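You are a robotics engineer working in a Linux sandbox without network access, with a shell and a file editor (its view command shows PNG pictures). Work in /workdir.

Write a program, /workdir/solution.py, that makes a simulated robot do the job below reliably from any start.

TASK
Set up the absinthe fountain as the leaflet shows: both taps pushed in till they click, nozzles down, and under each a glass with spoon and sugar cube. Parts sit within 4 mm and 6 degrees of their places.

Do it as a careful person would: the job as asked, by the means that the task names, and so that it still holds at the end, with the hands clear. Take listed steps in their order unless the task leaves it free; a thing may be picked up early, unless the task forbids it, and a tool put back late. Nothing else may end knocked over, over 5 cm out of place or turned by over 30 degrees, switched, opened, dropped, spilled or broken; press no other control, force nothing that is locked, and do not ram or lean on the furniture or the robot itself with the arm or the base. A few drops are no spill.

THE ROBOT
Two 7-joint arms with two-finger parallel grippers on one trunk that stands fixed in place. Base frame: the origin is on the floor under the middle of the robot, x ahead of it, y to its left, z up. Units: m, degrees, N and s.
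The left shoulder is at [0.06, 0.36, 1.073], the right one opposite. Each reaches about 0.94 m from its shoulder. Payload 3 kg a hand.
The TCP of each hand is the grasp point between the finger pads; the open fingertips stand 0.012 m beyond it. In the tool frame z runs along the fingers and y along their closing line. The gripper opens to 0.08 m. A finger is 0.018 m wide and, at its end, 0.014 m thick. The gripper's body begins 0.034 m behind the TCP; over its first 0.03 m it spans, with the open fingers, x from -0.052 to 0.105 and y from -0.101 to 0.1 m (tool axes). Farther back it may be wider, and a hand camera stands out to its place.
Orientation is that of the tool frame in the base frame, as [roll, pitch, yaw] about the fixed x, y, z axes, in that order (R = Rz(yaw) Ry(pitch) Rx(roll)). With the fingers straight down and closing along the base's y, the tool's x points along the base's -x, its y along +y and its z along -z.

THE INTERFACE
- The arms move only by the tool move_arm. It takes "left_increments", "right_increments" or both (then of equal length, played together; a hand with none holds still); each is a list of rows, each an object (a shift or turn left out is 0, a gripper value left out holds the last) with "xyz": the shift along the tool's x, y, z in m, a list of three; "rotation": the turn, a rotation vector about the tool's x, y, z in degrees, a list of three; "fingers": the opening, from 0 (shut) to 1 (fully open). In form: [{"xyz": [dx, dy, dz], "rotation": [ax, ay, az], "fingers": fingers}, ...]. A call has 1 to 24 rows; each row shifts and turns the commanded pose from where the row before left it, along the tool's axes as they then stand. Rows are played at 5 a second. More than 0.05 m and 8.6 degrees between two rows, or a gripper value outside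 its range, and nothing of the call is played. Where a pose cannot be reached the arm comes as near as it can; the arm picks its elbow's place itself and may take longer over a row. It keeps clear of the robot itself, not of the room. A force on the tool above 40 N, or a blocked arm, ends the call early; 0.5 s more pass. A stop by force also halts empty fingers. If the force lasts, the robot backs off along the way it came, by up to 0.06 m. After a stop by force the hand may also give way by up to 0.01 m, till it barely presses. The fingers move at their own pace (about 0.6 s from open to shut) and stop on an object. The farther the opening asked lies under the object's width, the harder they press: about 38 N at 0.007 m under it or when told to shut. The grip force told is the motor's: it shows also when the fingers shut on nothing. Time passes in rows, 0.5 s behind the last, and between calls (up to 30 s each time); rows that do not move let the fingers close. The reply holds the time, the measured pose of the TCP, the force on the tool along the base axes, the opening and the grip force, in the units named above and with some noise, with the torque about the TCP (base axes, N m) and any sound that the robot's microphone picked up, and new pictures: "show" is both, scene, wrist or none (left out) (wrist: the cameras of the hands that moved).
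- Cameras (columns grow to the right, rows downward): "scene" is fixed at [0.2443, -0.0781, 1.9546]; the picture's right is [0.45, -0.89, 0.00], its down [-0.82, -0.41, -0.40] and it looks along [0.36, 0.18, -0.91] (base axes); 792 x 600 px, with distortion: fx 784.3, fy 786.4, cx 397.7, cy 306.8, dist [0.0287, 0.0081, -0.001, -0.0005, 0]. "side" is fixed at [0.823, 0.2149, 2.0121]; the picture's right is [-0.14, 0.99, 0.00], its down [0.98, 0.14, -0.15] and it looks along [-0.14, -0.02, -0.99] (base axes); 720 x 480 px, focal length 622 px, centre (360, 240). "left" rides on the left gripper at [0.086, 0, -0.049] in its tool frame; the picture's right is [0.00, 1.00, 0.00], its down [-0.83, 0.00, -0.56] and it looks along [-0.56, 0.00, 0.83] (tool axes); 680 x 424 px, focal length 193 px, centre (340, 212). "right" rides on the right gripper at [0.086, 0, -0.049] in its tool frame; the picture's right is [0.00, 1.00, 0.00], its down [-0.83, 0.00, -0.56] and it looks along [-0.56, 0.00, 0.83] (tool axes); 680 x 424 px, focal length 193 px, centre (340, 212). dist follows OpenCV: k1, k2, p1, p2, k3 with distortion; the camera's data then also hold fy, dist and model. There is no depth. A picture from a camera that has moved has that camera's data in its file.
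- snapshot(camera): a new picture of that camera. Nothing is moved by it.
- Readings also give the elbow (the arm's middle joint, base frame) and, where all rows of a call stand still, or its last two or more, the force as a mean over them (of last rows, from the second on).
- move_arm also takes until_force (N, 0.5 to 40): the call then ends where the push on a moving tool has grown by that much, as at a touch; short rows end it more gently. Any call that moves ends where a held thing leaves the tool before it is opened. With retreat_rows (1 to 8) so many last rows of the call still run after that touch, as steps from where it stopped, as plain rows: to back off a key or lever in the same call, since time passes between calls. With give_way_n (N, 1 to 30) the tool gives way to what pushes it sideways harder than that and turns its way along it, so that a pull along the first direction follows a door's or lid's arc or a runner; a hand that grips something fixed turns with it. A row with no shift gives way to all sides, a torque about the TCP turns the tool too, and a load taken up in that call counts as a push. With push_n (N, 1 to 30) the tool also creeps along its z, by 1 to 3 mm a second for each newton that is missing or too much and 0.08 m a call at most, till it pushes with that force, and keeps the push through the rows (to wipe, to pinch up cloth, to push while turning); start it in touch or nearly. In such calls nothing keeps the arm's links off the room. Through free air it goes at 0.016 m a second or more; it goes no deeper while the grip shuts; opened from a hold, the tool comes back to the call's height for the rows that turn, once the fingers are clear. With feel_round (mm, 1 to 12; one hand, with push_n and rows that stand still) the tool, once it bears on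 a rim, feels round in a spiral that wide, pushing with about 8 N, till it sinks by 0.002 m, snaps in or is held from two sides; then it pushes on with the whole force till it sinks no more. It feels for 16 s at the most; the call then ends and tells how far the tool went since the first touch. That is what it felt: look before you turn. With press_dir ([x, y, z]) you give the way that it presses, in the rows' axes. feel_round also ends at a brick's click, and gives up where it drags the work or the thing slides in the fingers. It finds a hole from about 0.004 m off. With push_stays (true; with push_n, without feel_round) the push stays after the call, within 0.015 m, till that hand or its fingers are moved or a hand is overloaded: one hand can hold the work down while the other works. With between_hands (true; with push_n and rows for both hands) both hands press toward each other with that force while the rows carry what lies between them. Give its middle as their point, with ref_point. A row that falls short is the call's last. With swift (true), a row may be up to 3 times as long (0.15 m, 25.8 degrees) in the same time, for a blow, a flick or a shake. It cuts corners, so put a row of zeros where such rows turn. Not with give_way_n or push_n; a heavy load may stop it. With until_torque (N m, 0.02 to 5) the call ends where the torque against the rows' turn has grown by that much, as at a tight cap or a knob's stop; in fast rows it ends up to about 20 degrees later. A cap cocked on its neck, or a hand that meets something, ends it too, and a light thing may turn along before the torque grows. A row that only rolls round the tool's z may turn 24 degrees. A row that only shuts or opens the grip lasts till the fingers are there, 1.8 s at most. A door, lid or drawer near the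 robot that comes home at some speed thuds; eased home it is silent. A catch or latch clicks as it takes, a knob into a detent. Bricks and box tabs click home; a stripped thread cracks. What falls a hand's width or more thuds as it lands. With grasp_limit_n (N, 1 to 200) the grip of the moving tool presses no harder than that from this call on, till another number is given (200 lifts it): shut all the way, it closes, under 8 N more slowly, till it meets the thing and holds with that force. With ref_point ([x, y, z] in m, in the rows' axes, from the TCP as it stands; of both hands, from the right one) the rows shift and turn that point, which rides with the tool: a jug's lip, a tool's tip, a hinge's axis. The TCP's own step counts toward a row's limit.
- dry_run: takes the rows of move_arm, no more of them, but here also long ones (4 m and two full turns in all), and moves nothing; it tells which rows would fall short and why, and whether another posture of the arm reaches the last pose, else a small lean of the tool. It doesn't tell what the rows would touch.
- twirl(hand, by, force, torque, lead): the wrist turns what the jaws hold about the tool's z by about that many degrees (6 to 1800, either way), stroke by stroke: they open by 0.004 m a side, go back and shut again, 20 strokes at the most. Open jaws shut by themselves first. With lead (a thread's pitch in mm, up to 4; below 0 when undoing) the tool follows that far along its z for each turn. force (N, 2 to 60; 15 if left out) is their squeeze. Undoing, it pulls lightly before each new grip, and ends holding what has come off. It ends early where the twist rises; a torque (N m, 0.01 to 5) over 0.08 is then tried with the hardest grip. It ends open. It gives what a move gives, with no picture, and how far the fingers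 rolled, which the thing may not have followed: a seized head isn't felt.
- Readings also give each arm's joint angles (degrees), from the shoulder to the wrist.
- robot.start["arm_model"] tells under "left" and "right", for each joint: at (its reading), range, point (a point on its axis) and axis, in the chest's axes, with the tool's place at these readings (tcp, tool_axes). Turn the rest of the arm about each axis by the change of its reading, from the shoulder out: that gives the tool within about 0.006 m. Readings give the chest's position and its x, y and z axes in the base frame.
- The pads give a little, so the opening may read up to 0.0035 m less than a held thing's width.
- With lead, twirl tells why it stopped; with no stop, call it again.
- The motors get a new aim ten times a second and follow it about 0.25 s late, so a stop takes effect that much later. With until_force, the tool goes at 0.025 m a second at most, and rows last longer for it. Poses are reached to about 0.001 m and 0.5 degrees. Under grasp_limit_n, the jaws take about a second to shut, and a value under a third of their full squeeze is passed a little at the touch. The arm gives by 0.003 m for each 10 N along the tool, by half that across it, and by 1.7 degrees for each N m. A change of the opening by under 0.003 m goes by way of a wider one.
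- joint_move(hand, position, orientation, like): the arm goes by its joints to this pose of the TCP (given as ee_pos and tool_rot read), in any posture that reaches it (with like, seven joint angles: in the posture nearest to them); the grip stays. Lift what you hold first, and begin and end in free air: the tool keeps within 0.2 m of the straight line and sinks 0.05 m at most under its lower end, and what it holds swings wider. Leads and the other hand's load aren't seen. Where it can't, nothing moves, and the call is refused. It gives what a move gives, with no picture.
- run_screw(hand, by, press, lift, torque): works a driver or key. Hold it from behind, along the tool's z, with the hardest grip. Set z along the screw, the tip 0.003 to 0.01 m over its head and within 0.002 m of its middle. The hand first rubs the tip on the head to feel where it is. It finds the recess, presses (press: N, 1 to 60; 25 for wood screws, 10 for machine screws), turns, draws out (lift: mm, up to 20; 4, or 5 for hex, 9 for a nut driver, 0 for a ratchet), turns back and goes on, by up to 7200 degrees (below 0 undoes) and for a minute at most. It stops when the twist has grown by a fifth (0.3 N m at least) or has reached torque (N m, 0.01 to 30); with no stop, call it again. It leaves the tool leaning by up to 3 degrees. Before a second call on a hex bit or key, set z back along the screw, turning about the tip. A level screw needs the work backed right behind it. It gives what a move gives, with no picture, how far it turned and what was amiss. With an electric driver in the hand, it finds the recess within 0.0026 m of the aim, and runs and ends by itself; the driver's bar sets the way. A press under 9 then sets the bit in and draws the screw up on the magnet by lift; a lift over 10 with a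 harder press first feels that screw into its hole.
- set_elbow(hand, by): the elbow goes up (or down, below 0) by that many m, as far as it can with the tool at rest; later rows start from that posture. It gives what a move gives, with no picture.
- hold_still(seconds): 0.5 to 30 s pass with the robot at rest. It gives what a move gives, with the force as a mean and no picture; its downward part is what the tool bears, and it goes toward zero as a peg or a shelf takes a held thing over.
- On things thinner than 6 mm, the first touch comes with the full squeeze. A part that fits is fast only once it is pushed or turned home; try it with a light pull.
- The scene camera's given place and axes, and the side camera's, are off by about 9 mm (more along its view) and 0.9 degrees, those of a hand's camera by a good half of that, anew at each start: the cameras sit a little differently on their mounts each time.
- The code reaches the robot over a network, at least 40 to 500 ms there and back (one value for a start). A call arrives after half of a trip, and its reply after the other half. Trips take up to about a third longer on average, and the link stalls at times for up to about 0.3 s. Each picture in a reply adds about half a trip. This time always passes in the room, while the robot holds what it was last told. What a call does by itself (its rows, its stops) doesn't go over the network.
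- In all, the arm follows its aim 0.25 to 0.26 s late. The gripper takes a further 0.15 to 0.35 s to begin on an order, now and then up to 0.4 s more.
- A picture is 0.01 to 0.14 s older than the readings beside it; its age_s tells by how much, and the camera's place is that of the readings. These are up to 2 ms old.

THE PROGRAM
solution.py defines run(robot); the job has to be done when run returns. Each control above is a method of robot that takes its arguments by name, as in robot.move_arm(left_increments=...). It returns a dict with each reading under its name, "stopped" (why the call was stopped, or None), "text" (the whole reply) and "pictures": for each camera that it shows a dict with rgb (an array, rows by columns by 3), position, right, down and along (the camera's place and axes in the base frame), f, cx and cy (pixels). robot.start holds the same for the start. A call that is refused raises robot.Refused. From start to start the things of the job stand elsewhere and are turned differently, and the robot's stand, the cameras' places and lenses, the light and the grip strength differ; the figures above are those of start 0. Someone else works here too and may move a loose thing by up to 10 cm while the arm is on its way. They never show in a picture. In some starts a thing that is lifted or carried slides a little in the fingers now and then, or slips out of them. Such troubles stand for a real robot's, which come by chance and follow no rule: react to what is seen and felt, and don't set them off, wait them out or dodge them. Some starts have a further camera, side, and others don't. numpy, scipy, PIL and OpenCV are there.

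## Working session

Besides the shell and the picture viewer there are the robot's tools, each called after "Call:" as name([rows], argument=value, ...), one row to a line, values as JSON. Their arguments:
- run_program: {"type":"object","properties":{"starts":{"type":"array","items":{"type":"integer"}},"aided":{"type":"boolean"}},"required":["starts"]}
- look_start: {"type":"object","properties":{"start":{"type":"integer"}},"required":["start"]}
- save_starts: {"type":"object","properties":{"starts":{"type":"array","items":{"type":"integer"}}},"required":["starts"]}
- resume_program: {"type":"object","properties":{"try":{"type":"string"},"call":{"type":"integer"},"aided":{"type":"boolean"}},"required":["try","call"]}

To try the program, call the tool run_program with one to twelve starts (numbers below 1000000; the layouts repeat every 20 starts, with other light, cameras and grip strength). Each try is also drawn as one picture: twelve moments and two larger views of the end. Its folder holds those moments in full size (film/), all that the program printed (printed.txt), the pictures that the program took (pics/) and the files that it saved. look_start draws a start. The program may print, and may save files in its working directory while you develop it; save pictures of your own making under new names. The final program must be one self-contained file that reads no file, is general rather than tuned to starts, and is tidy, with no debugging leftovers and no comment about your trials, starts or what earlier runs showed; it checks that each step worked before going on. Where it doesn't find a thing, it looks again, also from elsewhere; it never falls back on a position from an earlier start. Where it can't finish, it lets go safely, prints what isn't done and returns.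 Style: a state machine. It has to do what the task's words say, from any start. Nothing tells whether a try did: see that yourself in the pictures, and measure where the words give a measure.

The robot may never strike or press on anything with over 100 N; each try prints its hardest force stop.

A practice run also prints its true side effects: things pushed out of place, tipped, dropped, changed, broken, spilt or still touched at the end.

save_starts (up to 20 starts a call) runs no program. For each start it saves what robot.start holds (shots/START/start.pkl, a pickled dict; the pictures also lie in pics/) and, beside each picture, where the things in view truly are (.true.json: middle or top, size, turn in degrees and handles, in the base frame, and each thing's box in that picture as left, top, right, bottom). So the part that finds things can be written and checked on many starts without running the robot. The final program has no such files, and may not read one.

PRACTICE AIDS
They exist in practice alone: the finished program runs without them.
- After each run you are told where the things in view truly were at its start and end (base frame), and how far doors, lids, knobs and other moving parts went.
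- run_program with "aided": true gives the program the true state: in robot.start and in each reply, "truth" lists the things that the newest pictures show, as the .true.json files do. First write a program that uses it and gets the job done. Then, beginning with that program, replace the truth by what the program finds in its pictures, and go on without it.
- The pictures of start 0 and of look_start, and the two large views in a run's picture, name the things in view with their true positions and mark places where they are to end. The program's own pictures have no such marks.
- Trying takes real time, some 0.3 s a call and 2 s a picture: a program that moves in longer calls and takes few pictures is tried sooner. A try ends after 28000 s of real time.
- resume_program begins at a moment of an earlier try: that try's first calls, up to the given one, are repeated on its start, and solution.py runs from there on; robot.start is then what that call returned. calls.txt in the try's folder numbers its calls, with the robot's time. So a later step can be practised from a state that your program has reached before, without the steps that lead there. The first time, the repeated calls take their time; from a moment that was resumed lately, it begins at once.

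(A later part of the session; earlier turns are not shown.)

```bash
cd /workdir && cat src/d_survey.py src/d_tfind.py src/e_arm.py
```

```text
# ---------------------------------------------------------------- calibrating the cameras, measuring the room

def matched_features(views):
    """For each pair of views: their numbers and the pixels of what both show."""
    sift, found = cv2.SIFT_create(contrastThreshold=0.01), []
    for view in views:
        points, looks = sift.detectAndCompute(cv2.cvtColor(view.rgb, cv2.COLOR_RGB2GRAY), None)
        found.append((np.array([point.pt for point in points]) - 0.25, np.sqrt(looks / looks.sum(1, keepdims=True))))
    pairs = []
    for i, j in itertools.combinations(range(len(views)), 2):
        nearest = cv2.BFMatcher().knnMatch(found[i][1], found[j][1], 2)
        indices = np.array([(a.queryIdx, a.trainIdx) for a, b in nearest if a.distance < 0.8 * b.distance], int)
        first, second = (found[k][0][column] for k, column in zip((i, j), indices.reshape(-1, 2).T))
        moved = np.linalg.norm(first - second, axis=1) > 3
        pairs.append((i, j, first[moved], second[moved]))
    return pairs


def ray_misses(first, second, first_pixels, second_pixels):
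    """By how many pixels the rays through matched features miss each other."""
    a, b = first.rays(first_pixels), second.rays(second_pixels)
    baseline = second.eye - first.eye
    normal_a, normal_b = np.cross(baseline, b), np.cross(a, baseline)
    slopes = [normal @ view.frame[:3, :2] * (rays @ view.frame[:3, 2:3]) / view.focal
              for normal, rays, view in ((normal_a, a, first), (normal_b, b, second))]
    return np.einsum("ij,ij->i", a, normal_a) / np.linalg.norm(np.hstack(slopes), axis=1)


def calibrate(views):
    """Find how each camera really sits on its hand; gives the corrections and a cloud of points."""
    def corrections(values):
        return {hand: pose(row[:3] * MM, row[3:]) for hand, row in zip(HANDS, values.reshape(2, 6))}

    def misses(values):
        by_hand = corrections(values)
        for view in views:
            view.frame = view.tool @ CAMERA_MOUNT @ by_hand[view.hand]
        return [ray_misses(views[i], views[j], a, b) for i, j, a, b in pairs]

    pairs, values = matched_features(views), np.zeros(12)
    spread = np.tile((20, 20, 20, 2, 2, 2), 2)
    for limit in (10, 4, 1.5, 1.0):
        pairs = [(i, j, a[abs(miss) < limit], b[abs(miss) < limit]) for (i, j, a, b), miss in zip(pairs, misses(values))]
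        pairs = [pair for pair in pairs if len(pair[2]) >= 8]
        values = least_squares(lambda trial: np.concatenate(misses(trial) + [trial / spread]), values,
                               loss="cauchy", f_scale=limit / 4).x
    misses(values)
    cloud = []
    for i, j, first_pixels, second_pixels in pairs:
        a, b = views[i].rays(first_pixels), views[j].rays(second_pixels)
        normal = np.cross(a, b)
        size = np.einsum("ij,ij->i", normal, normal)
        reach = np.einsum("ij,ij->i", np.cross(views[j].eye - views[i].eye, b), normal) / np.maximum(size, 1e-9)
        cloud.append((views[i].eye + reach[:, None] * a)[(size > 0.03) & (reach > 0.05) & (reach < 0.8)])
    return corrections(values), np.vstack(cloud)


def table_height(cloud):
    """The lowest level at which points lie far and wide."""
    points, levels = cloud[(cloud[:, 2] > 0.5) & (cloud[:, 0] > 0.4)], np.arange(0.5, 1.1, MM)
    spread = np.array([len(np.unique(np.rint(points[np.abs(points[:, 2] - level) < 2 * MM, :2] / 0.04), axis=0))
                       for level in levels])
    lowest = np.argmax(spread > 0.4 * spread.max())
    level = levels[lowest + np.argmax(spread[lowest:lowest + 8])]
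    for _ in range(2):
        level = np.median(points[np.abs(points[:, 2] - level) < 3 * MM, 2])
    return float(level)


def leaflet_pose(cloud, table):
    """The middle of the largest steep plane of points; its z axis faces the robot."""
    points, random = cloud[cloud[:, 2] > table + 0.02], np.random.default_rng(0)
    trios = points[random.integers(len(points), size=(300, 3))]
    normals = unit(np.cross(trios[:, 1] - trios[:, 0], trios[:, 2] - trios[:, 0]))
    close = np.abs(normals @ points.T - np.einsum("ij,ij->i", normals, trios[:, 0])[:, None]) < 3 * MM
    points = points[close[np.argmax(close.sum(1) * (np.abs(normals[:, 0]) > 0.5))]]
    normal = np.linalg.svd(points - points.mean(0), full_matrices=False)[2][2]
    normal *= -np.sign(normal[0])
    across = unit(np.cross(normal, (0, 0, 1)))
    frame = pose(points.mean(0))
    frame[:3, :3] = np.transpose([np.cross(across, normal), across, normal])
    sideways = np.percentile(carry(inverse(frame), points)[:, 1], (1, 99)).mean()
    return frame @ pose(((table - frame[2, 3]) / frame[2, 0] + 0.15, sideways, 0))


class TopView:
    """The pictures laid onto a level plane: what lies at that height comes out alike in all of them."""

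    CELL = 1.5 * MM

    def __init__(self, views, height, low, high):
        self.views = views
        self.xs, self.ys = (np.arange(a, b, self.CELL, dtype=np.float32) for a, b in zip(low, high))
        self.maps, weights = [], []
        for view in views:
            frame = view.frame.astype(np.float32)
            sight = self.xs[:, None] - frame[0, 3], self.ys - frame[1, 3], np.float32(height) - frame[2, 3]
            right, down, depth = (sum(a * b for a, b in zip(sight, axis)) for axis in frame[:3, :3].T)
            scale = np.float32(view.focal) / np.maximum(depth, 1e-3)
            self.maps.append((right * scale + np.float32(view.centre[0]), down * scale + np.float32(view.centre[1])))
            weights.append(cv2.remap(view.open_sight, *self.maps[-1], cv2.INTER_LINEAR) * (depth > 0.01)
                           * max(-sight[2], 0) / sum(part ** 2 for part in sight) ** 1.25)
        self.weights = np.array(weights) / (sum(weights) + 2)

    def tint(self, name):
        return sum(weight * cv2.remap(view.tints[name], *maps, cv2.INTER_LINEAR)
                   for view, maps, weight in zip(self.views, self.maps, self.weights)) / 255

    def edges(self):
        """Complex numbers that hold how clear an edge is and twice the angle of its normal."""
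        total = 0
        for view, maps, weight in zip(self.views, self.maps, self.weights):
            uu, uv, vv = (cv2.remap(product, *maps, cv2.INTER_LINEAR) for product in view.grain())
            u, v = (np.gradient(grid, axis=0) + 1j * np.gradient(grid, axis=1) for grid in maps)
            size = uu * np.abs(u) ** 2 + 2 * uv * (u * v.conj()).real + vv * np.abs(v) ** 2
            strength = np.sqrt(uu + vv)
            total += (uu * u * u + 2 * uv * u * v + vv * v * v) * (weight * strength / (strength + 0.04) / (size + 1e-9))
        return total


def measure_room(views, cloud):
    def clearest(places, strength, low, high):
        return float(places[np.argmax(ndimage.uniform_filter1d(strength, 3) * (places > low) * (places < high))])

    table = table_height(cloud)
    leaflet = leaflet_pose(cloud, table)
    back = carry(leaflet, np.array([-0.15, 0, 0]))[0]
    top = TopView(views, table, (0.3, -0.8), (back, 1.0))
    edges = top.edges().real
    return Room(table, clearest(top.xs, edges.mean(1), 0.3, back - 0.25), back,
                clearest(top.ys, -edges.mean(0), -0.8, -0.1), clearest(top.ys, -edges.mean(0), 0.4, 1.0), leaflet)


# ---------------------------------------------------------------- finding the parts

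LEAST_MATCH = 0.17


def best_views(kind, frame, views, count):
    """The views that show a part from nearest."""
    points = carry(frame, kind.corners[::max(1, len(kind.corners) // 24)])

    def merit(view):
        pixels, inside = view.project(points)
        return (inside * sample(view.open_sight, pixels)).mean() / np.linalg.norm(points.mean(0) - view.eye)

    return sorted(views, key=merit, reverse=True)[:count]


def tint_match(kind, frame, views, others):
    """From 0 to 1: how well the colour at the marks of a part fits it."""
    points, seen = carry(frame, kind.marks), []
    for view in views:
        pixels, inside = view.project(points)
        seen += list(sample(view.tints[kind.tint], pixels)[inside & ~view.hidden(points, others)] / 255)
    return sum(seen) / (len(seen) + 1)


def likely_places(kind, views, height, low, high):
    """Poses at which the level edges and the colour speak for a part whose origin is at that height."""
    top = TopView(views, height + kind.level * MM, low, high)
    edges, tint = top.edges(), TopView(views, height + kind.marks[0, 2], low, high).tint(kind.tint)
    points, steps, _ = kind.outline(np.array([0, 0, 10.0]))
    level = (np.abs(points[:, 2] - kind.level * MM) < 5 * MM) & (np.abs(steps[:, 2]) < 0.3 * MM)
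    points, steps, marks = (array @ (1, 1j, 0) for array in (points[level], steps[level], kind.marks))
    extent = np.abs(np.r_[points, marks]).max()
    radius = int(extent / top.CELL) + 4

    def spread(field, places, values):
        stencil = np.zeros((2 * radius + 1,) * 2, field.dtype)
        cells = tuple(np.rint(radius - part / top.CELL).astype(int) for part in (places.real, places.imag))
        np.add.at(stencil, cells, values / np.abs(values).sum())
        return signal.fftconvolve(field, ndimage.gaussian_filter(stencil, 0.7), "same").real

    best, yaws = np.full(tint.shape, -np.inf), np.zeros(tint.shape)
    for yaw in np.arange(0, kind.period / kind.guises or 1, min(0.25 / extent, 15)):
        turn = np.exp(1j * np.radians(yaw))
        score = (spread(edges, points * turn, -np.conj(steps * turn) ** 2 / np.abs(steps))
                 + 0.25 * spread(tint, marks * turn, np.ones(len(marks))))
        yaws[score > best] = yaw
        best = np.maximum(best, score)
    cells = np.argwhere(best == ndimage.maximum_filter(best, 13))
    cells = cells[np.argsort(-best[tuple(cells.T)])[:60]]
    return [upright((top.xs[i], top.ys[j], height), yaws[i, j]) for i, j in cells]


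def overlaps(part, others):
    """Whether a part would lie inside one of the others."""
    points = part.kind.samples[::7, :3]
    points = carry(part.frame, points[points[:, 2] > -5 * MM])
    return any((other.distance(points) < -2.5 * MM).mean() > 0.04
               or (other.kind is part.kind and gap(other.frame, part.frame)[0] < 0.6 * part.kind.reach + 6 * MM)
               for other in others)


def best_part(kind, views, others, table, low, high, anywhere=False):
    """The likeliest part of a kind, besides the others, that the views show between two corners; or None.

    With anywhere, a small part is also looked for on top of the base and of the tap block.
    """
    def refined(frame, count, shift):
        near = best_views(kind, frame, views, count)
        frame, match = fit(kind, frame, near, others, level_freedom(kind, shift, min(0.3 / kind.reach, 12)))
        return match + 0.1 * tint_match(kind, frame, near, others), frame

    found = [(0, None)]
    for stand in kind.stands + (16, 26) * (anywhere and kind in (CUBE, LID)):
        places = likely_places(kind, views, table + stand * MM, low, high)
        found += [refined(frame, 5, 4)
                  for frame in itertools.islice((frame for frame in places if not overlaps(Part(kind, frame), others)), 5)]
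    score, frame = max(found, key=lambda item: item[0])
    if score < kind.convincing:
        return None
    guises = [refined(frame @ upright((0, 0, 0), turn), 6, 2) for turn in np.arange(kind.guises) * kind.period / kind.guises]
    return Part(kind, max(guises, key=lambda item: item[0])[1])


# ---------------------------------------------------------------- the arms and what they must keep clear of

def balls(radius, xs, ys, zs):
    return [(x * MM, y * MM, z * MM, radius * MM) for x in xs for y in ys for z in zs]


HAND_BALLS = np.array(
    balls(9, (-12, 12), np.linspace(-90, 90, 11), (-42,)) + balls(23, (0,), np.linspace(-81, 81, 9), (-57,))
    + balls(29, (0,), np.linspace(-76, 76, 7), (-82,)) + balls(16, (-40,), (-10, 10), (-59, -78))
    + balls(22, (97,), (0,), (-66,)) + balls(12, (68,), (0,), (-78,)) + balls(12, (45,), (0,), (-88,))
    + balls(50, (0,), (0,), (-135, -175)) + balls(32, (0,), (-65, 65), (-122,)) + balls(58, (0,), (0,), (-220,)))


def hand_balls(opening):
    """Balls (x, y, z, radius) that fill a hand, in its tool frame."""
    half = opening / MM / 2
    fingers = (balls(7, (-3, 3), (-half - 7, half + 7), (4, -4)) + balls(11, (0,), (-half - 15, half + 15), (-16, -27)))
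    return np.vstack([HAND_BALLS, fingers])


@cache
def skin(kind):
    """Small balls over the surface of a part."""
    points = kind.samples[:, :3]
    _, chosen = np.unique(np.rint(points / 0.014), axis=0, return_index=True)
    return np.c_[points[chosen], np.full(len(chosen), 4 * MM)]


def posed(frames, local_balls):
    """The balls at each of an array of poses."""
    centres = local_balls[..., :3] @ np.swapaxes(frames[..., :3, :3], -1, -2) + frames[..., None, :3, 3]
    return np.concatenate([centres, np.broadcast_to(local_balls[..., 3:], centres.shape[:-1] + (1,))], -1)


@dataclass
class Room:
    """The table's height and edges, the wall along its left edge, and the leaflet's pose."""
    table: float
    front: float
    back: float
    right: float
    wall: float
    leaflet: np.ndarray

    def corners(self):
        return np.array([self.front - 0.02, self.right]), np.array([self.back + 0.02, self.wall])


class Obstacles:
    FAR = 0.03

    def __init__(self, room, parts, other_balls=()):
        self.room, self.parts, self.other_balls = room, list(parts), other_balls

    def without(self, *parts):
        return Obstacles(self.room, [part for part in self.parts if part not in parts], self.other_balls)

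    def without_table(self):
        return Obstacles(replace(self.room, table=0), self.parts, self.other_balls)

    def including(self, *parts):
        return Obstacles(self.room, self.parts + list(parts), self.other_balls)

    def clearance(self, all_balls):
        """The least free space round each set of balls, up to FAR."""
        points, radii = all_balls[..., :3].reshape(-1, 3), all_balls[..., 3].ravel()
        room = self.room
        free = np.minimum(np.hypot(np.maximum(room.front - points[:, 0], 0), np.maximum(points[:, 2] - room.table, 0)),
                          room.wall - 0.012 - points[:, 1])
        free = np.minimum(free, prism_distance(carry(inverse(room.leaflet), points), 0.16, 0.222, 0, -0.1, 0.008))
        squares = np.einsum("ij,ij->i", points, points)

        def distances(centre):
            return np.sqrt(np.abs(squares - points @ (2 * centre) + centre @ centre))

        for part in self.parts:
            near = np.flatnonzero(distances(carry(part.frame, part.kind.middle)) - radii < part.kind.reach + self.FAR)
            if len(near):
                free[near] = np.minimum(free[near], part.distance(points[near]))
        if len(self.other_balls):
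            centres, sizes = self.other_balls[:, :3], self.other_balls[:, 3] + 0.01
            near = np.flatnonzero(((points > centres.min(0) - 0.18) & (points < centres.max(0) + 0.18)).all(1))
            free[near] = np.minimum(free[near], (cdist(points[near], centres) - sizes).min(1))
        return np.minimum((free - radii).reshape(all_balls.shape[:-1]).min(-1), self.FAR)


class Arm:
    """Kinematics of one arm, for many postures at once. Joint angles are in degrees."""

    ELBOW, STRAIGHTEST = 3, 36.0
    SEEDS = np.array([(-0.6 * swivel, 30, swivel, 100, 0, 50, roll)
                      for swivel in (-50, 0, 50) for roll in (-160, -45, 70)], float)

    def __init__(self, model, chest):
        self.at = np.array(model["at"])
        self.low, self.high = np.array(model["range"], float).T
        self.low[self.ELBOW] = self.STRAIGHTEST
        self.points = carry(chest, np.array(model["point"]))
        self.axes = unit(np.array(model["axis"])) @ chest[:3, :3].T
        self.crosses = np.cross(np.eye(3), self.axes[:, None])
        self.tool = chest @ pose(model["tcp"])
        self.tool[:3, :3] = chest[:3, :3] @ Rotation.from_matrix(np.transpose(model["tool_axes"])).as_matrix()
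        self.shoulder, elbow, wrist = self.points[[0, 3, 5]]
        self.span = np.linalg.norm(elbow - self.shoulder) + np.linalg.norm(wrist - elbow)
        self.wrist = carry(inverse(self.tool), wrist)

    def forward(self, joints):
        """Tool poses, and the points and axes of the joints."""
        turn, shift = np.tile(np.eye(3), (len(joints), 1, 1)), np.zeros((len(joints), 3))
        points, axes = [], []
        for point, axis, cross, angle in zip(self.points, self.axes, self.crosses, np.radians(joints - self.at).T):
            points.append(turn @ point + shift)
            axes.append(turn @ axis)
            angle = angle[:, None, None]
            turn = turn @ (np.eye(3) + np.sin(angle) * cross + (1 - np.cos(angle)) * (cross @ cross))
            shift = points[-1] - turn @ point
        tools = np.tile(np.eye(4), (len(joints), 1, 1))
        tools[:, :3, :3], tools[:, :3, 3] = turn, shift
        return tools @ self.tool, np.stack(points, 1), np.stack(axes, 1)

    def spare_reach(self, tools):
        """How much farther the arm could stretch at these tool poses."""
        offset = tools[..., :3, 3] + self.wrist[2] * tools[..., :3, 2] - self.shoulder
        along = np.einsum("...i,...i", offset, tools[..., :3, 2])
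        across = np.sqrt(np.einsum("...i,...i", offset, offset) - along ** 2)
        return self.span - np.hypot(along, across - np.hypot(*self.wrist[:2]))

    def step(self, joints, goals, damping):
        """One least-motion step toward the goals, and how far off they were."""
        tools, points, axes = self.forward(joints)
        turn = Rotation.from_matrix(goals[:, :3, :3] @ tools[:, :3, :3].transpose(0, 2, 1)).as_rotvec()
        error = np.c_[goals[:, :3, 3] - tools[:, :3, 3], 0.2 * turn]
        columns = np.concatenate([np.cross(axes, tools[:, None, :3, 3] - points), 0.2 * axes], 2)
        normal = columns.transpose(0, 2, 1) @ columns + damping * np.eye(6)
        change = np.degrees(columns @ np.linalg.solve(normal, error[..., None]))[..., 0]
        change *= 25 / np.maximum(np.abs(change).max(1, keepdims=True), 25)
        return np.clip(joints + change, self.low, self.high), np.linalg.norm(error, axis=1)

    def postures(self, goals):
        """Several postures for each goal, and which of them reach it."""
        joints, goals = np.tile(self.SEEDS, (len(goals), 1)), np.repeat(goals, len(self.SEEDS), 0)
        for damping in [3e-3] * 10 + [3e-4] * 6 + [1e-5] * 5:
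            joints, error = self.step(joints, goals, damping)
        reached = (error < 0.5 * MM) & (self.leeway(joints) > 2)
        return joints.reshape(-1, len(self.SEEDS), 7), reached.reshape(-1, len(self.SEEDS))

    def follow(self, joints, path):
        """The postures that the arm takes along a path of tool poses, and whether it gets through."""
        history, through = [], np.ones(len(joints), bool)
        for goal in path:
            before = joints
            for _ in range(3):
                joints, error = self.step(joints, np.broadcast_to(goal, (len(joints), 4, 4)), 1e-5)
            through &= (error < MM) & (np.abs(joints - before).max(1) < 16) & (self.leeway(joints) > 1)
            history.append(joints)
        return np.stack(history, 1), through

    def leeway(self, joints):
        return np.minimum(joints - self.low, self.high - joints).min(-1)

    def link_balls(self, joints):
        """Balls that fill the arm from the elbow to the wrist."""
        _, points, axes = self.forward(joints.reshape(-1, 7))
        elbow, wrist = points[:, 3], points[:, 5]
        found = [(wrist, 0.062)] + [(elbow + share * (wrist - elbow), 0.075) for share in (0.25, 0.5)]
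        for side in (-1, 1):
            found += [(elbow + side * 0.05 * axes[:, 3], 0.075), (wrist + side * 0.07 * axes[:, 5], 0.055),
                      (wrist + 0.25 * (elbow - wrist) + side * 0.07 * axes[:, 5], 0.055)]
        result = np.stack([np.c_[centres, np.full(len(centres), radius)] for centres, radius in found], 1)
        return result.reshape(joints.shape[:-1] + result.shape[1:])

    def all_balls(self, joints, local_balls):
        return np.concatenate([self.link_balls(joints), posed(self.forward(joints)[0], local_balls)], 1)

    def joint_path(self, start, goal, local_balls, obstacles):
        """Postures that lead from one to another in straight, free joint moves; None if none is found."""
        def clearance(joints):
            return obstacles.clearance(self.all_balls(joints, local_balls))

        ends = np.array([start, goal])
        at_ends = clearance(ends)

        def free(first, second):
            line = np.linspace(first, second, int(np.abs(second - first).max() / 1.5) + 2)
            from_ends = np.abs(line[:, None] - ends).max(2)
            wanted = np.minimum((at_ends - 2 * MM + 0.8 * MM * from_ends).min(1), 0.022)
            return (clearance(line) >= wanted).all()

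        if free(start, goal):
            return [goal]
        random = np.random.default_rng(0)
        trees = [[[start]], [[goal]]]
        for attempt in range(400):
            grown, other = trees[attempt % 2], trees[1 - attempt % 2]
            branch = grown[random.integers(len(grown))]
            draw_back = random.random() * np.array([0, -35, 0, 10, 0, 0, 0])
            node = np.clip(branch[-1] + draw_back + random.normal(0, 12, 7), self.low + 4, self.high - 4)
            if not free(branch[-1], node):
                continue
            grown.append(branch + [node])
            nearest = min(other, key=lambda chain: np.abs(chain[-1] - node).sum())
            if free(node, nearest[-1]):
                chain = (grown[-1] + nearest[::-1])[::1 - 2 * (attempt % 2)]
                path, index = [], 0
                while index < len(chain) - 1:
                    index = next((k for k in range(len(chain) - 1, index + 1, -1) if free(chain[index], chain[k])),
                                 index + 1)
                    path.append(chain[index])
                return path
        return None


def dense(waypoints, stride=0.025, turn=7.0):
    """Poses along straight lines through the waypoints."""
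    path = [waypoints[0]]
    for first, second in zip(waypoints, waypoints[1:]):
        distance, angle = gap(first, second)
        count = int(np.ceil(max(distance / stride, angle / turn) - 1e-6))
        if count:
            path.extend(between(first, second, count))
```

```bash
cd /workdir && cat src/f_plan.py src/f_steps.py
```

```text
# ---------------------------------------------------------------- planning a move of one part

@dataclass(eq=False)
class Grasp:
    """A way to hold a part.

    frame:   the tool's pose in the part's frame
    width:   of the part between the fingers
    cost:    how little it is liked
    play:    how much wider the fingers open to let go
    twist:   by how much the closing fingers turn the part
    """
    frame: np.ndarray
    width: float
    cost: float
    play: float
    twist: float

    @property
    def opening(self):
        return min(self.width + 0.018, 0.08)

    @property
    def release(self):
        return self.width + self.play

    def start(self, part):
        """The part's pose once the fingers have closed."""
        return part.frame @ upright((0, 0, 0), self.twist)

    def tool(self, part):
        return self.start(part) @ self.frame


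def grasps_at(x, tips, width, azimuths, leans, liked_lean=0, cost=0.0, play=10, twist=0):
    """Grasps whose finger tips reach down to a height; sizes in mm."""
    found = []
    for azimuth, lean, flipped in itertools.product(azimuths, leans, (False, True)):
        z = tips + 12 * np.cos(np.radians(lean)) + 9 * np.sin(np.radians(lean))
        found.append(Grasp(tool_pose(np.array([x, 0, z]) * MM, azimuth, lean, flipped), width * MM,
                           cost + abs(lean - liked_lean) / 40 + 0.1 * flipped, play * MM, twist))
    return found


AROUND, SIDES, LEANS = range(0, 360, 15), range(0, 360, 90), (0, 12, 24, 36, 48)
GRASPS = {
    "base": grasps_at(0, 22, 14, (0, 180), (0, 7, 14, 24)) + grasps_at(0, 22, 23, (90, 270), (0, 7, 14, 24), cost=0.1),
    "stem": grasps_at(0, 126.5, 13, (0, 180), LEANS) + grasps_at(0, 126.5, 22, (90, 270), LEANS, cost=0.1)
    + grasps_at(0, 113, 40, AROUND, LEANS, cost=1.2),
    "globe": grasps_at(0, 119, 58, AROUND, LEANS),
    "basket": grasps_at(0, 66, 57, AROUND, LEANS),
    "lid": grasps_at(0, 22, 17, AROUND, LEANS),
    "glass": grasps_at(0, 85, 60, AROUND, LEANS + (60,)),
    "spoon": [grasp for x in (-72, -84) for grasp in grasps_at(x, -8, 10, (0,), (0, 10, 20, 30, 40), cost=-x / 50)],
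    "cube": [grasp for tips, cost in ((2.5, 0), (7, 0.5)) for twist in (0, -22, 22)
             for grasp in grasps_at(0, tips, 16, SIDES, LEANS + (60,), cost=cost + abs(twist) / 15, twist=twist)]
    + grasps_at(0, 10.5, 16, SIDES, (0,), cost=1.5),
    "tap": grasps_at(16, -8.5, 16, (0,), (10, 14, 18, 24, 30, 36, 44), liked_lean=24, play=16),
}


@dataclass
class Goal:
    """Where a part is to go, and the shift from there at which it hovers clear before going in."""
    frame: np.ndarray
    hover: np.ndarray
    step: "Step" = None


@dataclass
class Route:
    """A way through the air: how far to lift, where to pass, and the shift from which to come in."""
    lift: float
    detour: float
    entry: np.ndarray

    def waypoints(self, start, end):
        """Poses of the part from where it has been lifted to where it hovers."""
        lifted, entry = raised(start, self.lift), shifted(end, self.entry)
        above = raised(entry, max(lifted[2, 3] - entry[2, 3], 0))
        if not self.detour:
            return [lifted, above, entry, end]
        passing = between(lifted, above, 3)[:2]
        for frame in passing:
            frame[0, 3] = min(frame[0, 3], self.detour)
        return [lifted, *passing, above, entry, end]


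@dataclass
class Plan:
    hand: str
    part: Part
    grasp: Grasp
    goal: Goal
    turn: float
    route: Route
    posture: np.ndarray
    cost: float

    def __post_init__(self):
        self.origin = self.grasp.start(self.part)

    @property
    def target(self):
        return self.goal.frame @ upright((0, 0, 0), self.turn)


LOOK_HEIGHT = 0.06      # of the tool over its grasp, for the look before gripping


def first_lift(kind):
    """How far a part goes straight up before it may go sideways."""
    return 0.008 if kind is BASE else 0.035


def way_in(tools):
    """Tool poses by which an open hand comes down on a part."""
    return [raised(tools, height) for height in (LOOK_HEIGHT, 0.02, 0)]


def way_out(tools):
    """Tool poses by which an open hand leaves a part that it has set down."""
    return [tools, tools @ pose((0, 0, -0.02)), raised(tools @ pose((0, 0, -0.045)), 0.01)]


def tightness(clearance):
    """A cost that grows as the free space runs out."""
    return np.where(clearance < MM, np.inf, 1.5 * (1 - np.clip(clearance / 0.015, 0, 1)) ** 2)


def station_costs(arm, ways, openings, obstacles):
    """The cost of gripping or letting go by each of some ways; a way is a few tool poses."""
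    ways = np.stack(ways, 1)
    _, first, back = np.unique(ways.round(5).reshape(len(ways), -1) + 0.0, axis=0, return_index=True, return_inverse=True)
    ways, openings = ways[first], np.asarray(openings)[first]
    spare = arm.spare_reach(ways).min(1)
    costs = np.where(spare > 4 * MM, (1 - np.minimum(spare / 0.04, 1)) ** 2, np.inf)
    for opening in np.unique(openings[np.isfinite(costs)]):
        chosen = np.isfinite(costs) & (openings == opening)
        costs[chosen] += tightness(obstacles.clearance(posed(ways[chosen], hand_balls(opening))).min(1))
    chosen = np.isfinite(costs)
    if chosen.any():
        joints, reached = arm.postures(ways[chosen, 0])
        leeway = np.where(reached, arm.leeway(joints), 0).max(1)
        costs[chosen] += np.where(leeway > 0, (1 - np.minimum(leeway / 25, 1)) ** 2, np.inf)
    return costs[back.ravel()]


def pick_costs(arm, part, obstacles):
    """The cost of each grasp of a part where it stands."""
    grasps = GRASPS[part.kind.name]
    return station_costs(arm, way_in(np.array([grasp.tool(part) for grasp in grasps])),
                         [grasp.opening for grasp in grasps], obstacles.without(part).including(part))


def routes(start, end, grasp, part, obstacles):
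    """Free routes for hand and part, each with its cost, the best first."""
    hand, off_table = posed(grasp.frame, hand_balls(grasp.width)), obstacles.without_table()
    backward = -unit((end @ grasp.frame)[:3, 2] * (1, 1, 0)) * 0.08
    entries = [np.zeros(3), backward, np.array([-0.09, 0, 0]), backward + (-0.07, 0, 0)]
    level = end[2, 3] - start[2, 3]
    least = first_lift(part.kind)
    lifts = sorted({least, 0.045, 0.08, 0.125, 0.17, max(level, least)})
    found = []
    for detour in (0.0, min(start[0, 3], end[0, 3] - 0.19)):
        for lift, entry in itertools.product(lifts, entries):
            route = Route(lift, detour, entry)
            path = dense([raised(start, least)] + route.waypoints(start, end), 0.02, 12)
            free = np.minimum(obstacles.clearance(posed(path, hand)), off_table.clearance(posed(path, skin(part.kind))))
            from_start, from_end = np.linalg.norm(path[:, :3, 3] - path[[0, -1], None, :3, 3], axis=2)
            from_ends = np.minimum(from_start, from_end)
            free += max(3 * MM - free[0], 0) * (from_start < 0.03)
            length = np.linalg.norm(np.diff(path[:, :3, 3], axis=0), axis=1).sum()
            if free.min() > MM:
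                cost = tightness(free + 0.3 * np.maximum(0.04 - from_ends, 0) - 4 * MM).max() + length + 2 * lift
                found.append((cost, route))
        if any(np.isfinite(cost) for cost, _ in found):
            break
    return sorted((item for item in found if np.isfinite(item[0])), key=lambda item: item[0])


def tool_path(start, target, hover, grasp, route):
    """All the poses of the tool in one move of a part."""
    carried = dense([start] + route.waypoints(start, shifted(target, hover)) + [target]) @ grasp.frame
    return np.concatenate([dense([raised(carried[0], LOOK_HEIGHT), carried[0]]), carried, dense(way_out(carried[-1]))])


def plan_move(arms, part, goal, obstacles_for, avoid=()):
    """The best way found for one hand to take a part to its goal, or None."""
    grasps, turns = GRASPS[part.kind.name], range(0, 360, part.kind.period or 15)
    frames = np.array([grasp.frame for grasp in grasps])
    targets = np.array([goal.frame @ upright((0, 0, 0), turn) for turn in turns])
    turning = np.array([gap(part.frame, target)[1] for target in targets])
    choices = []
    for hand, arm in arms.items():
        obstacles = obstacles_for(hand).without(part)
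        pick = pick_costs(arm, part, obstacles)
        usable = np.flatnonzero(np.isfinite(pick))
        if not len(usable):
            continue
        tools = (targets[None] @ frames[usable, None]).reshape(-1, 4, 4)
        place = station_costs(arm, way_out(tools) + [shifted(tools, goal.hover)],
                              np.repeat([grasps[k].release for k in usable], len(turns)), obstacles)
        for (k, t), cost in zip(itertools.product(usable, range(len(turns))), place):
            cost += pick[k] + grasps[k].cost + turning[t] / 150 + 2 * avoid.count((hand, grasps[k]))
            if np.isfinite(cost):
                choices.append((cost, hand, k, t))
    plans = []
    for cost, hand, k, t in sorted(choices)[:40]:
        if len(plans) >= 4:
            break
        arm, grasp, obstacles = arms[hand], grasps[k], obstacles_for(hand).without(part)
        joints, reached = arm.postures(raised(grasp.tool(part), LOOK_HEIGHT)[None])
        seeds, start = joints[reached], grasp.start(part)
        if not len(seeds):
            continue
        for route_cost, route in routes(start, shifted(targets[t], goal.hover), grasp, part, obstacles)[:3]:
            history, through = arm.follow(seeds, tool_path(start, targets[t], goal.hover, grasp, route))
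            strain = (tightness(obstacles.clearance(arm.link_balls(history)).min(1) - 0.01)
                      + (1 - np.minimum(arm.leeway(history).min(1) / 20, 1)) ** 2
                      + np.abs(np.diff(history, axis=1)).max((1, 2)) / 15 + np.abs(seeds[:, 2]) / 200)
            strain[~through] = np.inf
            if np.isfinite(strain.min()):
                plans.append(Plan(hand, part, grasp, goal, turns[t], route, seeds[strain.argmin()],
                                  cost + route_cost + strain.min()))
                break
    return min(plans, key=lambda plan: plan.cost, default=None)


# ---------------------------------------------------------------- the steps of the leaflet

@dataclass(eq=False)
class Step:
    """One part of the set-up.

    offset:  its pose in the frame of the step that bears it
    hover:   the shift, in its own frame, at which it is clear of that
    loose:   it only lies there, so nothing guides it to its place
    part:    the part that has been seen in this place
    tries:   how often it has been put there amiss
    """
    name: str
    kind: Kind
    host: "Step"
    offset: np.ndarray
    hover: tuple
    loose: bool = False
    part: Part = None
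    tries: int = 0

    def ideal(self, base):
        return self.host.ideal(base) @ self.offset if self.host else base

    def goal(self, base):
        frame = self.ideal(base)
        if self.host and self.host.part:
            on_host = self.host.part.frame @ self.offset
            frame = between(frame, on_host, 2)[0] if self.loose else on_host
        return Goal(frame, frame[:3, :3] @ self.hover * MM, self)


def leaflet_steps():
    """The steps in their order. The round end of the base is on the right, the spoons point away."""
    def above(height, x=0.0, yaw=0.0):
        return upright((x * MM, 0, height * MM), yaw)

    base = Step("base", BASE, None, np.eye(4), (0, 0, 8))
    stem = Step("stem", STEM, base, above(16), (0, 0, 34))
    globe = Step("globe", GLOBE, stem, above(125), (0, 0, 30))
    basket = Step("basket", BASKET, globe, above(70), (0, 0, 75))
    lid = Step("lid", LID, basket, above(70), (0, 0, 20))
    glasses, spoons, cubes, taps = [], [], [], []
    for side, x, yaw in (("left", -RING, 0), ("right", RING, 180)):
        glasses.append(Step(f"{side} glass", GLASS, base, above(16, x, 90), (0, 0, 14)))
        spoons.append(Step(f"{side} spoon", SPOON, glasses[-1], above(99), (0, 0, 14), loose=True))
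        cubes.append(Step(f"{side} cube", CUBE, spoons[-1], above(2), (0, 0, 12), loose=True))
        taps.append(Step(f"{side} tap", TAP, globe, above(SOCKET_HEIGHT, x, yaw), (-20, 0, 0)))
    return [base, stem, globe, basket, lid, *glasses, *spoons, *cubes, *taps]


class Planner:
    """Chooses the next move: straight to the leaflet's place if it can, else by way of a free spot."""

    def __init__(self, arms, parked, room, parts, steps):
        self.arms, self.parked, self.room, self.parts, self.steps = arms, parked, room, parts, steps
        self.base = next(part for part in parts if part.kind is BASE)
        self.failed = []

    def obstacles(self, hand, parts=None):
        other, = (balls for name, balls in self.parked.items() if name != hand)
        return Obstacles(self.room, self.parts if parts is None else parts, other)

    def loose(self, kind):
        return [part for part in self.parts if part.kind is kind and not part.placed]

    def scene_before(self, kind, base):
        """The parts as they will stand when the turn of a kind has come."""
        earlier = list(itertools.takewhile(lambda step: step.kind is not kind, self.steps))
        return ([Part(step.kind, step.ideal(base)) for step in earlier]
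                + [part for part in self.parts if all(part.kind is not step.kind for step in earlier)])

    def direct(self, part, goal, parts=None):
        return plan_move(self.arms, part, goal, lambda hand: self.obstacles(hand, parts), self.failed)

    def awkwardness(self, part, parts):
        """The cost of the easiest grasp of a part among others."""
        return min(pick_costs(arm, part, self.obstacles(hand, parts)).min() for hand, arm in self.arms.items())

    def roomy_spots(self, part, toward, parts, for_both):
        """Goals on the table, turned like a pose and near it, at which one or both hands have room; the best first."""
        room = self.room
        frames = np.array([upright((x, y, room.table), yaw_of(toward))
                           for x in np.arange(room.front + 0.04, room.back - 0.04, 0.03)
                           for y in np.arange(room.right + 0.05, room.wall - 0.1, 0.03)])
        obstacles = Obstacles(room, parts).without(part).without_table()
        grip = GRASPS[part.kind.name][0].frame[2, 3]
        room_for_hand = np.array([[0, 0, grip, 0.025], [-0.02, 0, grip + 0.09, 0.07]])
        crowding = (Obstacles.FAR - obstacles.clearance(posed(frames, room_for_hand)[:, :, None])).sum(1)
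        stretch = np.sort([np.linalg.norm(frames[:, :2, 3] - arm.shoulder[:2], axis=1) for arm in self.arms.values()], axis=0)
        cost = (np.maximum(stretch[int(for_both)] - 0.72, 0) / 0.05 + crowding / 0.03
                + np.linalg.norm(frames[:, :2, 3] - toward[:2, 3], axis=1) * (1 if for_both else 4))
        usable = ((obstacles.clearance(posed(frames, skin(part.kind))) > 0.015)
                  & (np.linalg.norm(frames[:, :2, 3] - part.position[:2], axis=1) > 0.06))
        chosen = []
        for k in np.argsort(cost):
            if usable[k] and all(gap(frames[k], frames[other])[0] > 0.035 for other in chosen):
                chosen.append(k)
                yield Goal(frames[k], np.array([0, 0, 0.014]))

    def staged(self, part, goal, later):
        """The first of the moves that take a part to a goal; the rest must work in the later scene."""
        if not np.isfinite(self.awkwardness(part, self.parts)):
            return None
        if part.kind in (SPOON, TAP):
            spots = [replace(step.goal(self.base.frame), step=None) for step in self.due()
                     if step is not goal.step and step.kind is SPOON]
        else:
            spots = itertools.islice(self.roomy_spots(part, goal.frame, self.parts + later, True), 12)
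        found, rest = [], [other for other in later if other is not part]
        for spot in spots:
            first = self.direct(part, spot)
            second = first and self.direct(Part(part.kind, spot.frame), goal, rest)
            if second:
                found.append((first.cost + second.cost, first))
            if len(found) == 2:
                break
        if found:
            return min(found, key=lambda item: item[0])[1]
        if part.kind in (SPOON, TAP) or self.awkwardness(part, later) < 0.8:
            return None
        spots = itertools.islice(self.roomy_spots(part, part.frame, self.parts + later, False), 12)
        return next(filter(None, (self.direct(part, spot) for spot in spots
                                  if self.awkwardness(Part(part.kind, spot.frame), rest) < 0.8)), None)

    def set_aside(self, part):
        """A move to a spot from which a part can go to its place when its turn has come."""
        step = next(step for step in self.steps if step.kind is part.kind and not step.part)
        return self.staged(part, step.goal(self.base.frame), self.scene_before(part.kind, self.base.frame))

    def make_room(self, part):
        """A move that takes a neighbour out of the way of the hand."""
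        neighbours = [other for kind in (GLASS, STEM, GLOBE, BASKET, LID, CUBE) for other in self.loose(kind)
                      if other is not part and gap(part.frame, other.frame)[0] < 0.16]
        neighbours.sort(key=lambda other: (self.awkwardness(part, [item for item in self.parts if item is not other]),
                                           gap(part.frame, other.frame)[0]))
        return next(filter(None, map(self.set_aside, neighbours)), None)

    @cached_property
    def working_poses(self):
        """For the spoons, cubes and taps: the tool poses, in the base's frame, that are clear of the fountain."""
        found, site = [], upright((self.room.front + 0.1, 0, self.room.table), -90)
        for step in self.steps[7:]:
            kind, frame = step.kind, step.ideal(site)
            tools = np.array([frame @ upright((0, 0, 0), turn) @ grasp.frame
                              for turn in range(0, 360, kind.period) for grasp in GRASPS[kind.name]])
            built = Obstacles(self.room, [part for part in self.scene_before(kind, site) if part not in self.parts])
            ways = np.stack(way_out(tools) + [shifted(tools, frame[:3, :3] @ step.hover * MM)], 1)
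            free = built.clearance(posed(ways, hand_balls(GRASPS[kind.name][0].release))).min(1)
            found.append(inverse(site) @ ways[free > min(free.max() - MM, 4 * MM)][:, [0, -1]])
        return found

    def spare_reach(self, sites):
        """The reach that the arms would have to spare where it is tightest, for each pose of the base."""
        return np.min([np.max([arm.spare_reach(sites[:, None, None] @ tools).min(2).max(1) for arm in self.arms.values()], axis=0)
                       for tools in self.working_poses], axis=0)

    def base_stands_well(self):
        return abs(wrap(yaw_of(self.base.frame) + 90)) < 30 and self.spare_reach(self.base.frame[None])[0] > 15 * MM

    def resite_base(self):
        """A move that turns the base the leaflet's way and brings it within reach."""
        shifts = np.arange(-0.105, 0.106, 0.015)
        sites = np.array([upright(self.base.position + (x, y, 0), yaw)
                          for x in shifts for y in shifts for yaw in range(-114, -77, 6)])
        reach = self.spare_reach(sites)
        sites, reach = sites[reach > 18 * MM], reach[reach > 18 * MM]
        free = Obstacles(self.room, self.parts).without(self.base).without_table().clearance(posed(sites, skin(BASE)))
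        cost = (np.maximum(0.04 - reach, 0) / 0.015 + (Obstacles.FAR - free) / 0.01
                + np.linalg.norm(sites[:, :3, 3] - self.base.position, axis=1) / 0.04 + np.abs(sites[:, 0, 0]) * 2)
        plans = (self.direct(self.base, Goal(sites[k], np.array([0, 0, 8 * MM]), self.steps[0]))
                 for k in np.argsort(cost)[:60:3] if free[k] > 5 * MM)
        return next(filter(None, plans), None)

    def clear_ahead(self):
        """A move that takes a part away from where the fountain would shut it in."""
        for step in self.steps[5::2]:
            later = self.scene_before(step.kind, self.base.frame)
            for part in self.loose(step.kind):
                if self.awkwardness(part, later) > 2:
                    plan = self.set_aside(part) or self.make_room(part)
                    if plan:
                        return plan
        return None

    def due(self):
        """The open steps of the kind whose turn it is."""
        waiting = [step for step in self.steps if not step.part]
        return [step for step in waiting if step.kind is waiting[0].kind]

    def next_move(self):
        due = self.due()
        if due[0].kind is BASE:
            return self.resite_base()
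        plan = self.clear_ahead() if due[0].kind is STEM else None
        if plan:
            return plan
        goals, parts = [step.goal(self.base.frame) for step in due], self.loose(due[0].kind)
        plans = {(part, goal.step): self.direct(part, goal) for part in parts for goal in goals}

        def cost(pair):
            return plans[pair].cost if plans[pair] else 10

        for pairs in sorted((list(zip(order, due)) for order in itertools.permutations(parts)),
                            key=lambda pairs: sum(map(cost, pairs))):
            for part, step in sorted(pairs, key=cost, reverse=due[0].kind is SPOON):
                plan = plans[part, step] or self.staged(part, step.goal(self.base.frame), self.parts)
                if plan:
                    return plan
        return next(filter(None, map(self.make_room, parts)), None)
```

```bash
cd /workdir && cat src/g_hand.py
```

```text
# ---------------------------------------------------------------- driving a hand

class Setback(Exception):
    """A step did not go as planned."""


class Hand:
    """One arm of the robot with its gripper and camera. Moves start from the measured pose."""

    def __init__(self, robot, name, readings):
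        self.robot, self.name, self.readings = robot, name, readings
        chest = pose(readings["chest position"])
        chest[:3, :3] = np.transpose(readings["chest axes"])
        self.arm = Arm(readings["arm_model"][name], chest)
        self.correction = np.eye(4)
        self.load, self.held = None, np.eye(4)      # the part in the fingers, and its pose in the tool frame
        self.sounds = []

    def reading(self, name):
        return np.array(self.readings[f"{self.name}_{name}"], float)

    @property
    def tool(self):
        frame = pose(self.reading("ee_pos"))
        frame[:3, :3] = Rotation.from_euler("xyz", self.reading("tool_rot"), degrees=True).as_matrix()
        return frame

    @property
    def joints(self):
        return self.reading("joint angles")

    @property
    def width(self):
        return float(self.reading("grip_width"))

    def balls(self):
        return self.arm.all_balls(self.joints[None], hand_balls(self.width))[0]

    def bearing(self, frame):
        """The tool's pose at which the held part has a pose."""
        return frame @ inverse(self.held)

    def call(self, control, **arguments):
        reply = getattr(self.robot, control)(**arguments)
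        self.readings.update(reply)
        self.sounds += [line for line in reply["text"].splitlines() if line.startswith("heard")]
        return reply

    def play(self, rows, **options):
        """Play rows in as few calls as may be; gives the reason if they were stopped."""
        for index in range(0, len(rows), 24):
            reply = self.call("move_arm", **{f"{self.name}_increments": rows[index:index + 24]}, **options)
            if reply["stopped"]:
                return reply["stopped"]
        return None

    def rows(self, waypoints, stride):
        path = dense([self.tool, *waypoints], stride, min(7.5, 400 * stride))
        return [{"xyz": step[:3, 3].tolist(),
                 "rotation": Rotation.from_matrix(step[:3, :3]).as_rotvec(degrees=True).tolist()}
                for step in inverse(path[:-1]) @ path[1:]]

    def move(self, *waypoints, stride=0.025):
        """Move along straight lines through free air."""
        stopped = self.play(self.rows(waypoints, stride))
        distance, angle = gap(self.tool, waypoints[-1])
        if stopped or distance > 8 * MM or angle > 4:
            raise Setback(f"the {self.name} hand did not get through ({stopped or 'it fell short'})")

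    def settle(self, goal, tolerance=0.35 * MM):
        """Take up what the arm has missed of a pose."""
        for _ in range(4):
            distance, angle = gap(self.tool, goal)
            if distance < tolerance and angle < 0.3:
                return
            self.move(goal, stride=0.012)

    def feel(self, goal, force, stride):
        """Move toward a pose until the push has grown by the force; tells whether it did."""
        return bool(self.play(self.rows([goal], stride), until_force=force))

    def set_fingers(self, width, **options):
        self.play([{"fingers": float(np.clip(width / 0.08, 0, 1))}], **options)

    def take_posture(self, joints):
        """Go to a posture along a straight line of the joints, or else take the tool along the same curve."""
        for step in np.linspace(self.joints, joints, int(np.abs(joints - self.joints).max() / 45) + 2)[1:]:
            tool = self.arm.forward(step[None])[0][0]
            turn = Rotation.from_matrix(tool[:3, :3]).as_euler("xyz", degrees=True)
            try:
                reply = self.call("joint_move", hand=self.name, position=tool[:3, 3].tolist(),
                                  orientation=turn.tolist(), like=step.tolist())
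            except self.robot.Refused:
                self.move(*self.arm.forward(np.linspace(self.joints, step, 6)[1:])[0])
                continue
            if reply["stopped"]:
                raise Setback(f"the {self.name} arm was stopped ({reply['stopped']})")

    def look(self):
        reply = self.call("move_arm", **{f"{self.name}_increments": [{}]}, show="wrist")
        load = self.load and Part(self.load.kind, self.tool @ self.held)
        return View(self.name, reply["pictures"][self.name], self.tool, self.width, self.correction, load)


def vantages(hand, view, part, obstacles):
    """Free poses near a hand's own from which it would see most of a part, each unlike those before it."""
    directions = unit(np.array([step for step in itertools.product((-1, 0, 1), (-1, 0, 1), (0, 1)) if any(step)]))
    start, shifts = hand.tool, 0.04 * directions
    ways = shifted(np.tile(start, (len(shifts), 4, 1, 1)), shifts[:, None] * np.linspace(0.25, 1, 4)[:, None])
    body = hand_balls(hand.width)
    if hand.load:
        body = np.vstack([body, posed(hand.held, skin(hand.load.kind))])
    wanted = min(obstacles.clearance(posed(start, body)[None])[0] - 0.5 * MM, 8 * MM)
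    _, through = hand.arm.follow(np.tile(hand.joints, (len(ways), 1)), ways.transpose(1, 0, 2, 3))
    free = through & (obstacles.clearance(posed(ways, body)).min(1) > wanted) & (hand.arm.spare_reach(ways[:, -1]) > 4 * MM)
    others = [other for other in obstacles.parts if other is not part]
    merits = {k: Edges(part.kind, part.frame, [view.moved_to(ways[k, -1])], others, 1).weights.sum() for k in np.flatnonzero(free)}
    chosen = []
    for k in sorted(merits, key=merits.get, reverse=True):
        if all(directions[k] @ directions[other] < 0.4 for other in chosen):
            chosen.append(k)
    return ways[chosen, -1]


def viewpoints(planner, point, count):
    """Hands and postures from which a point on the table is seen from several sides, high over loose things."""
    tools = np.array([tool_pose(point, azimuth, lean) @ pose((-0.05, 0, -height / np.cos(np.radians(lean))))
                      for azimuth in range(-120, 121, 30) for lean in (0, 20, 40) for height in (0.17, 0.22)])
    eyes = (tools @ CAMERA_MOUNT)[:, :3, 3]
    marks = point + np.array([(x, y, 0.02) for x in (-0.07, 0, 0.07) for y in (-0.07, 0, 0.07)])
    tall = [part for part in planner.parts if part.placed]
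    blind = np.array([np.any([part.kind.covers(carry(inverse(part.frame), marks), carry(inverse(part.frame), eye), 5 * MM)
                              for part in tall] + [np.zeros(len(marks))], axis=0).mean() for eye in eyes])
    options = []
    for name, arm in planner.arms.items():
        obstacles = planner.obstacles(name)
        joints, reached = arm.postures(tools)
        for k, seed in zip(*np.nonzero(reached & (arm.leeway(joints) > 8))):
            if obstacles.clearance(arm.all_balls(joints[k, seed][None], hand_balls(0.08)))[0] > 0.025:
                cost = (3 * blind[k] + 5 * np.linalg.norm(eyes[k] - point) + np.abs(joints[k, seed, [2, 4, 6]]).sum() / 400
                        + 2 * np.linalg.norm(eyes[k, :2] - arm.shoulder[:2]))
                options.append((cost, name, k, joints[k, seed]))
    chosen = []
    while options and len(chosen) < count:
        chosen.append(min(options, key=lambda option: option[0]))
        options = [option for option in options if np.linalg.norm(eyes[option[2]] - eyes[chosen[-1][2]]) > 0.09]
    return sorted(((name, posture) for _, name, _, posture in chosen), key=lambda item: item[0])
```

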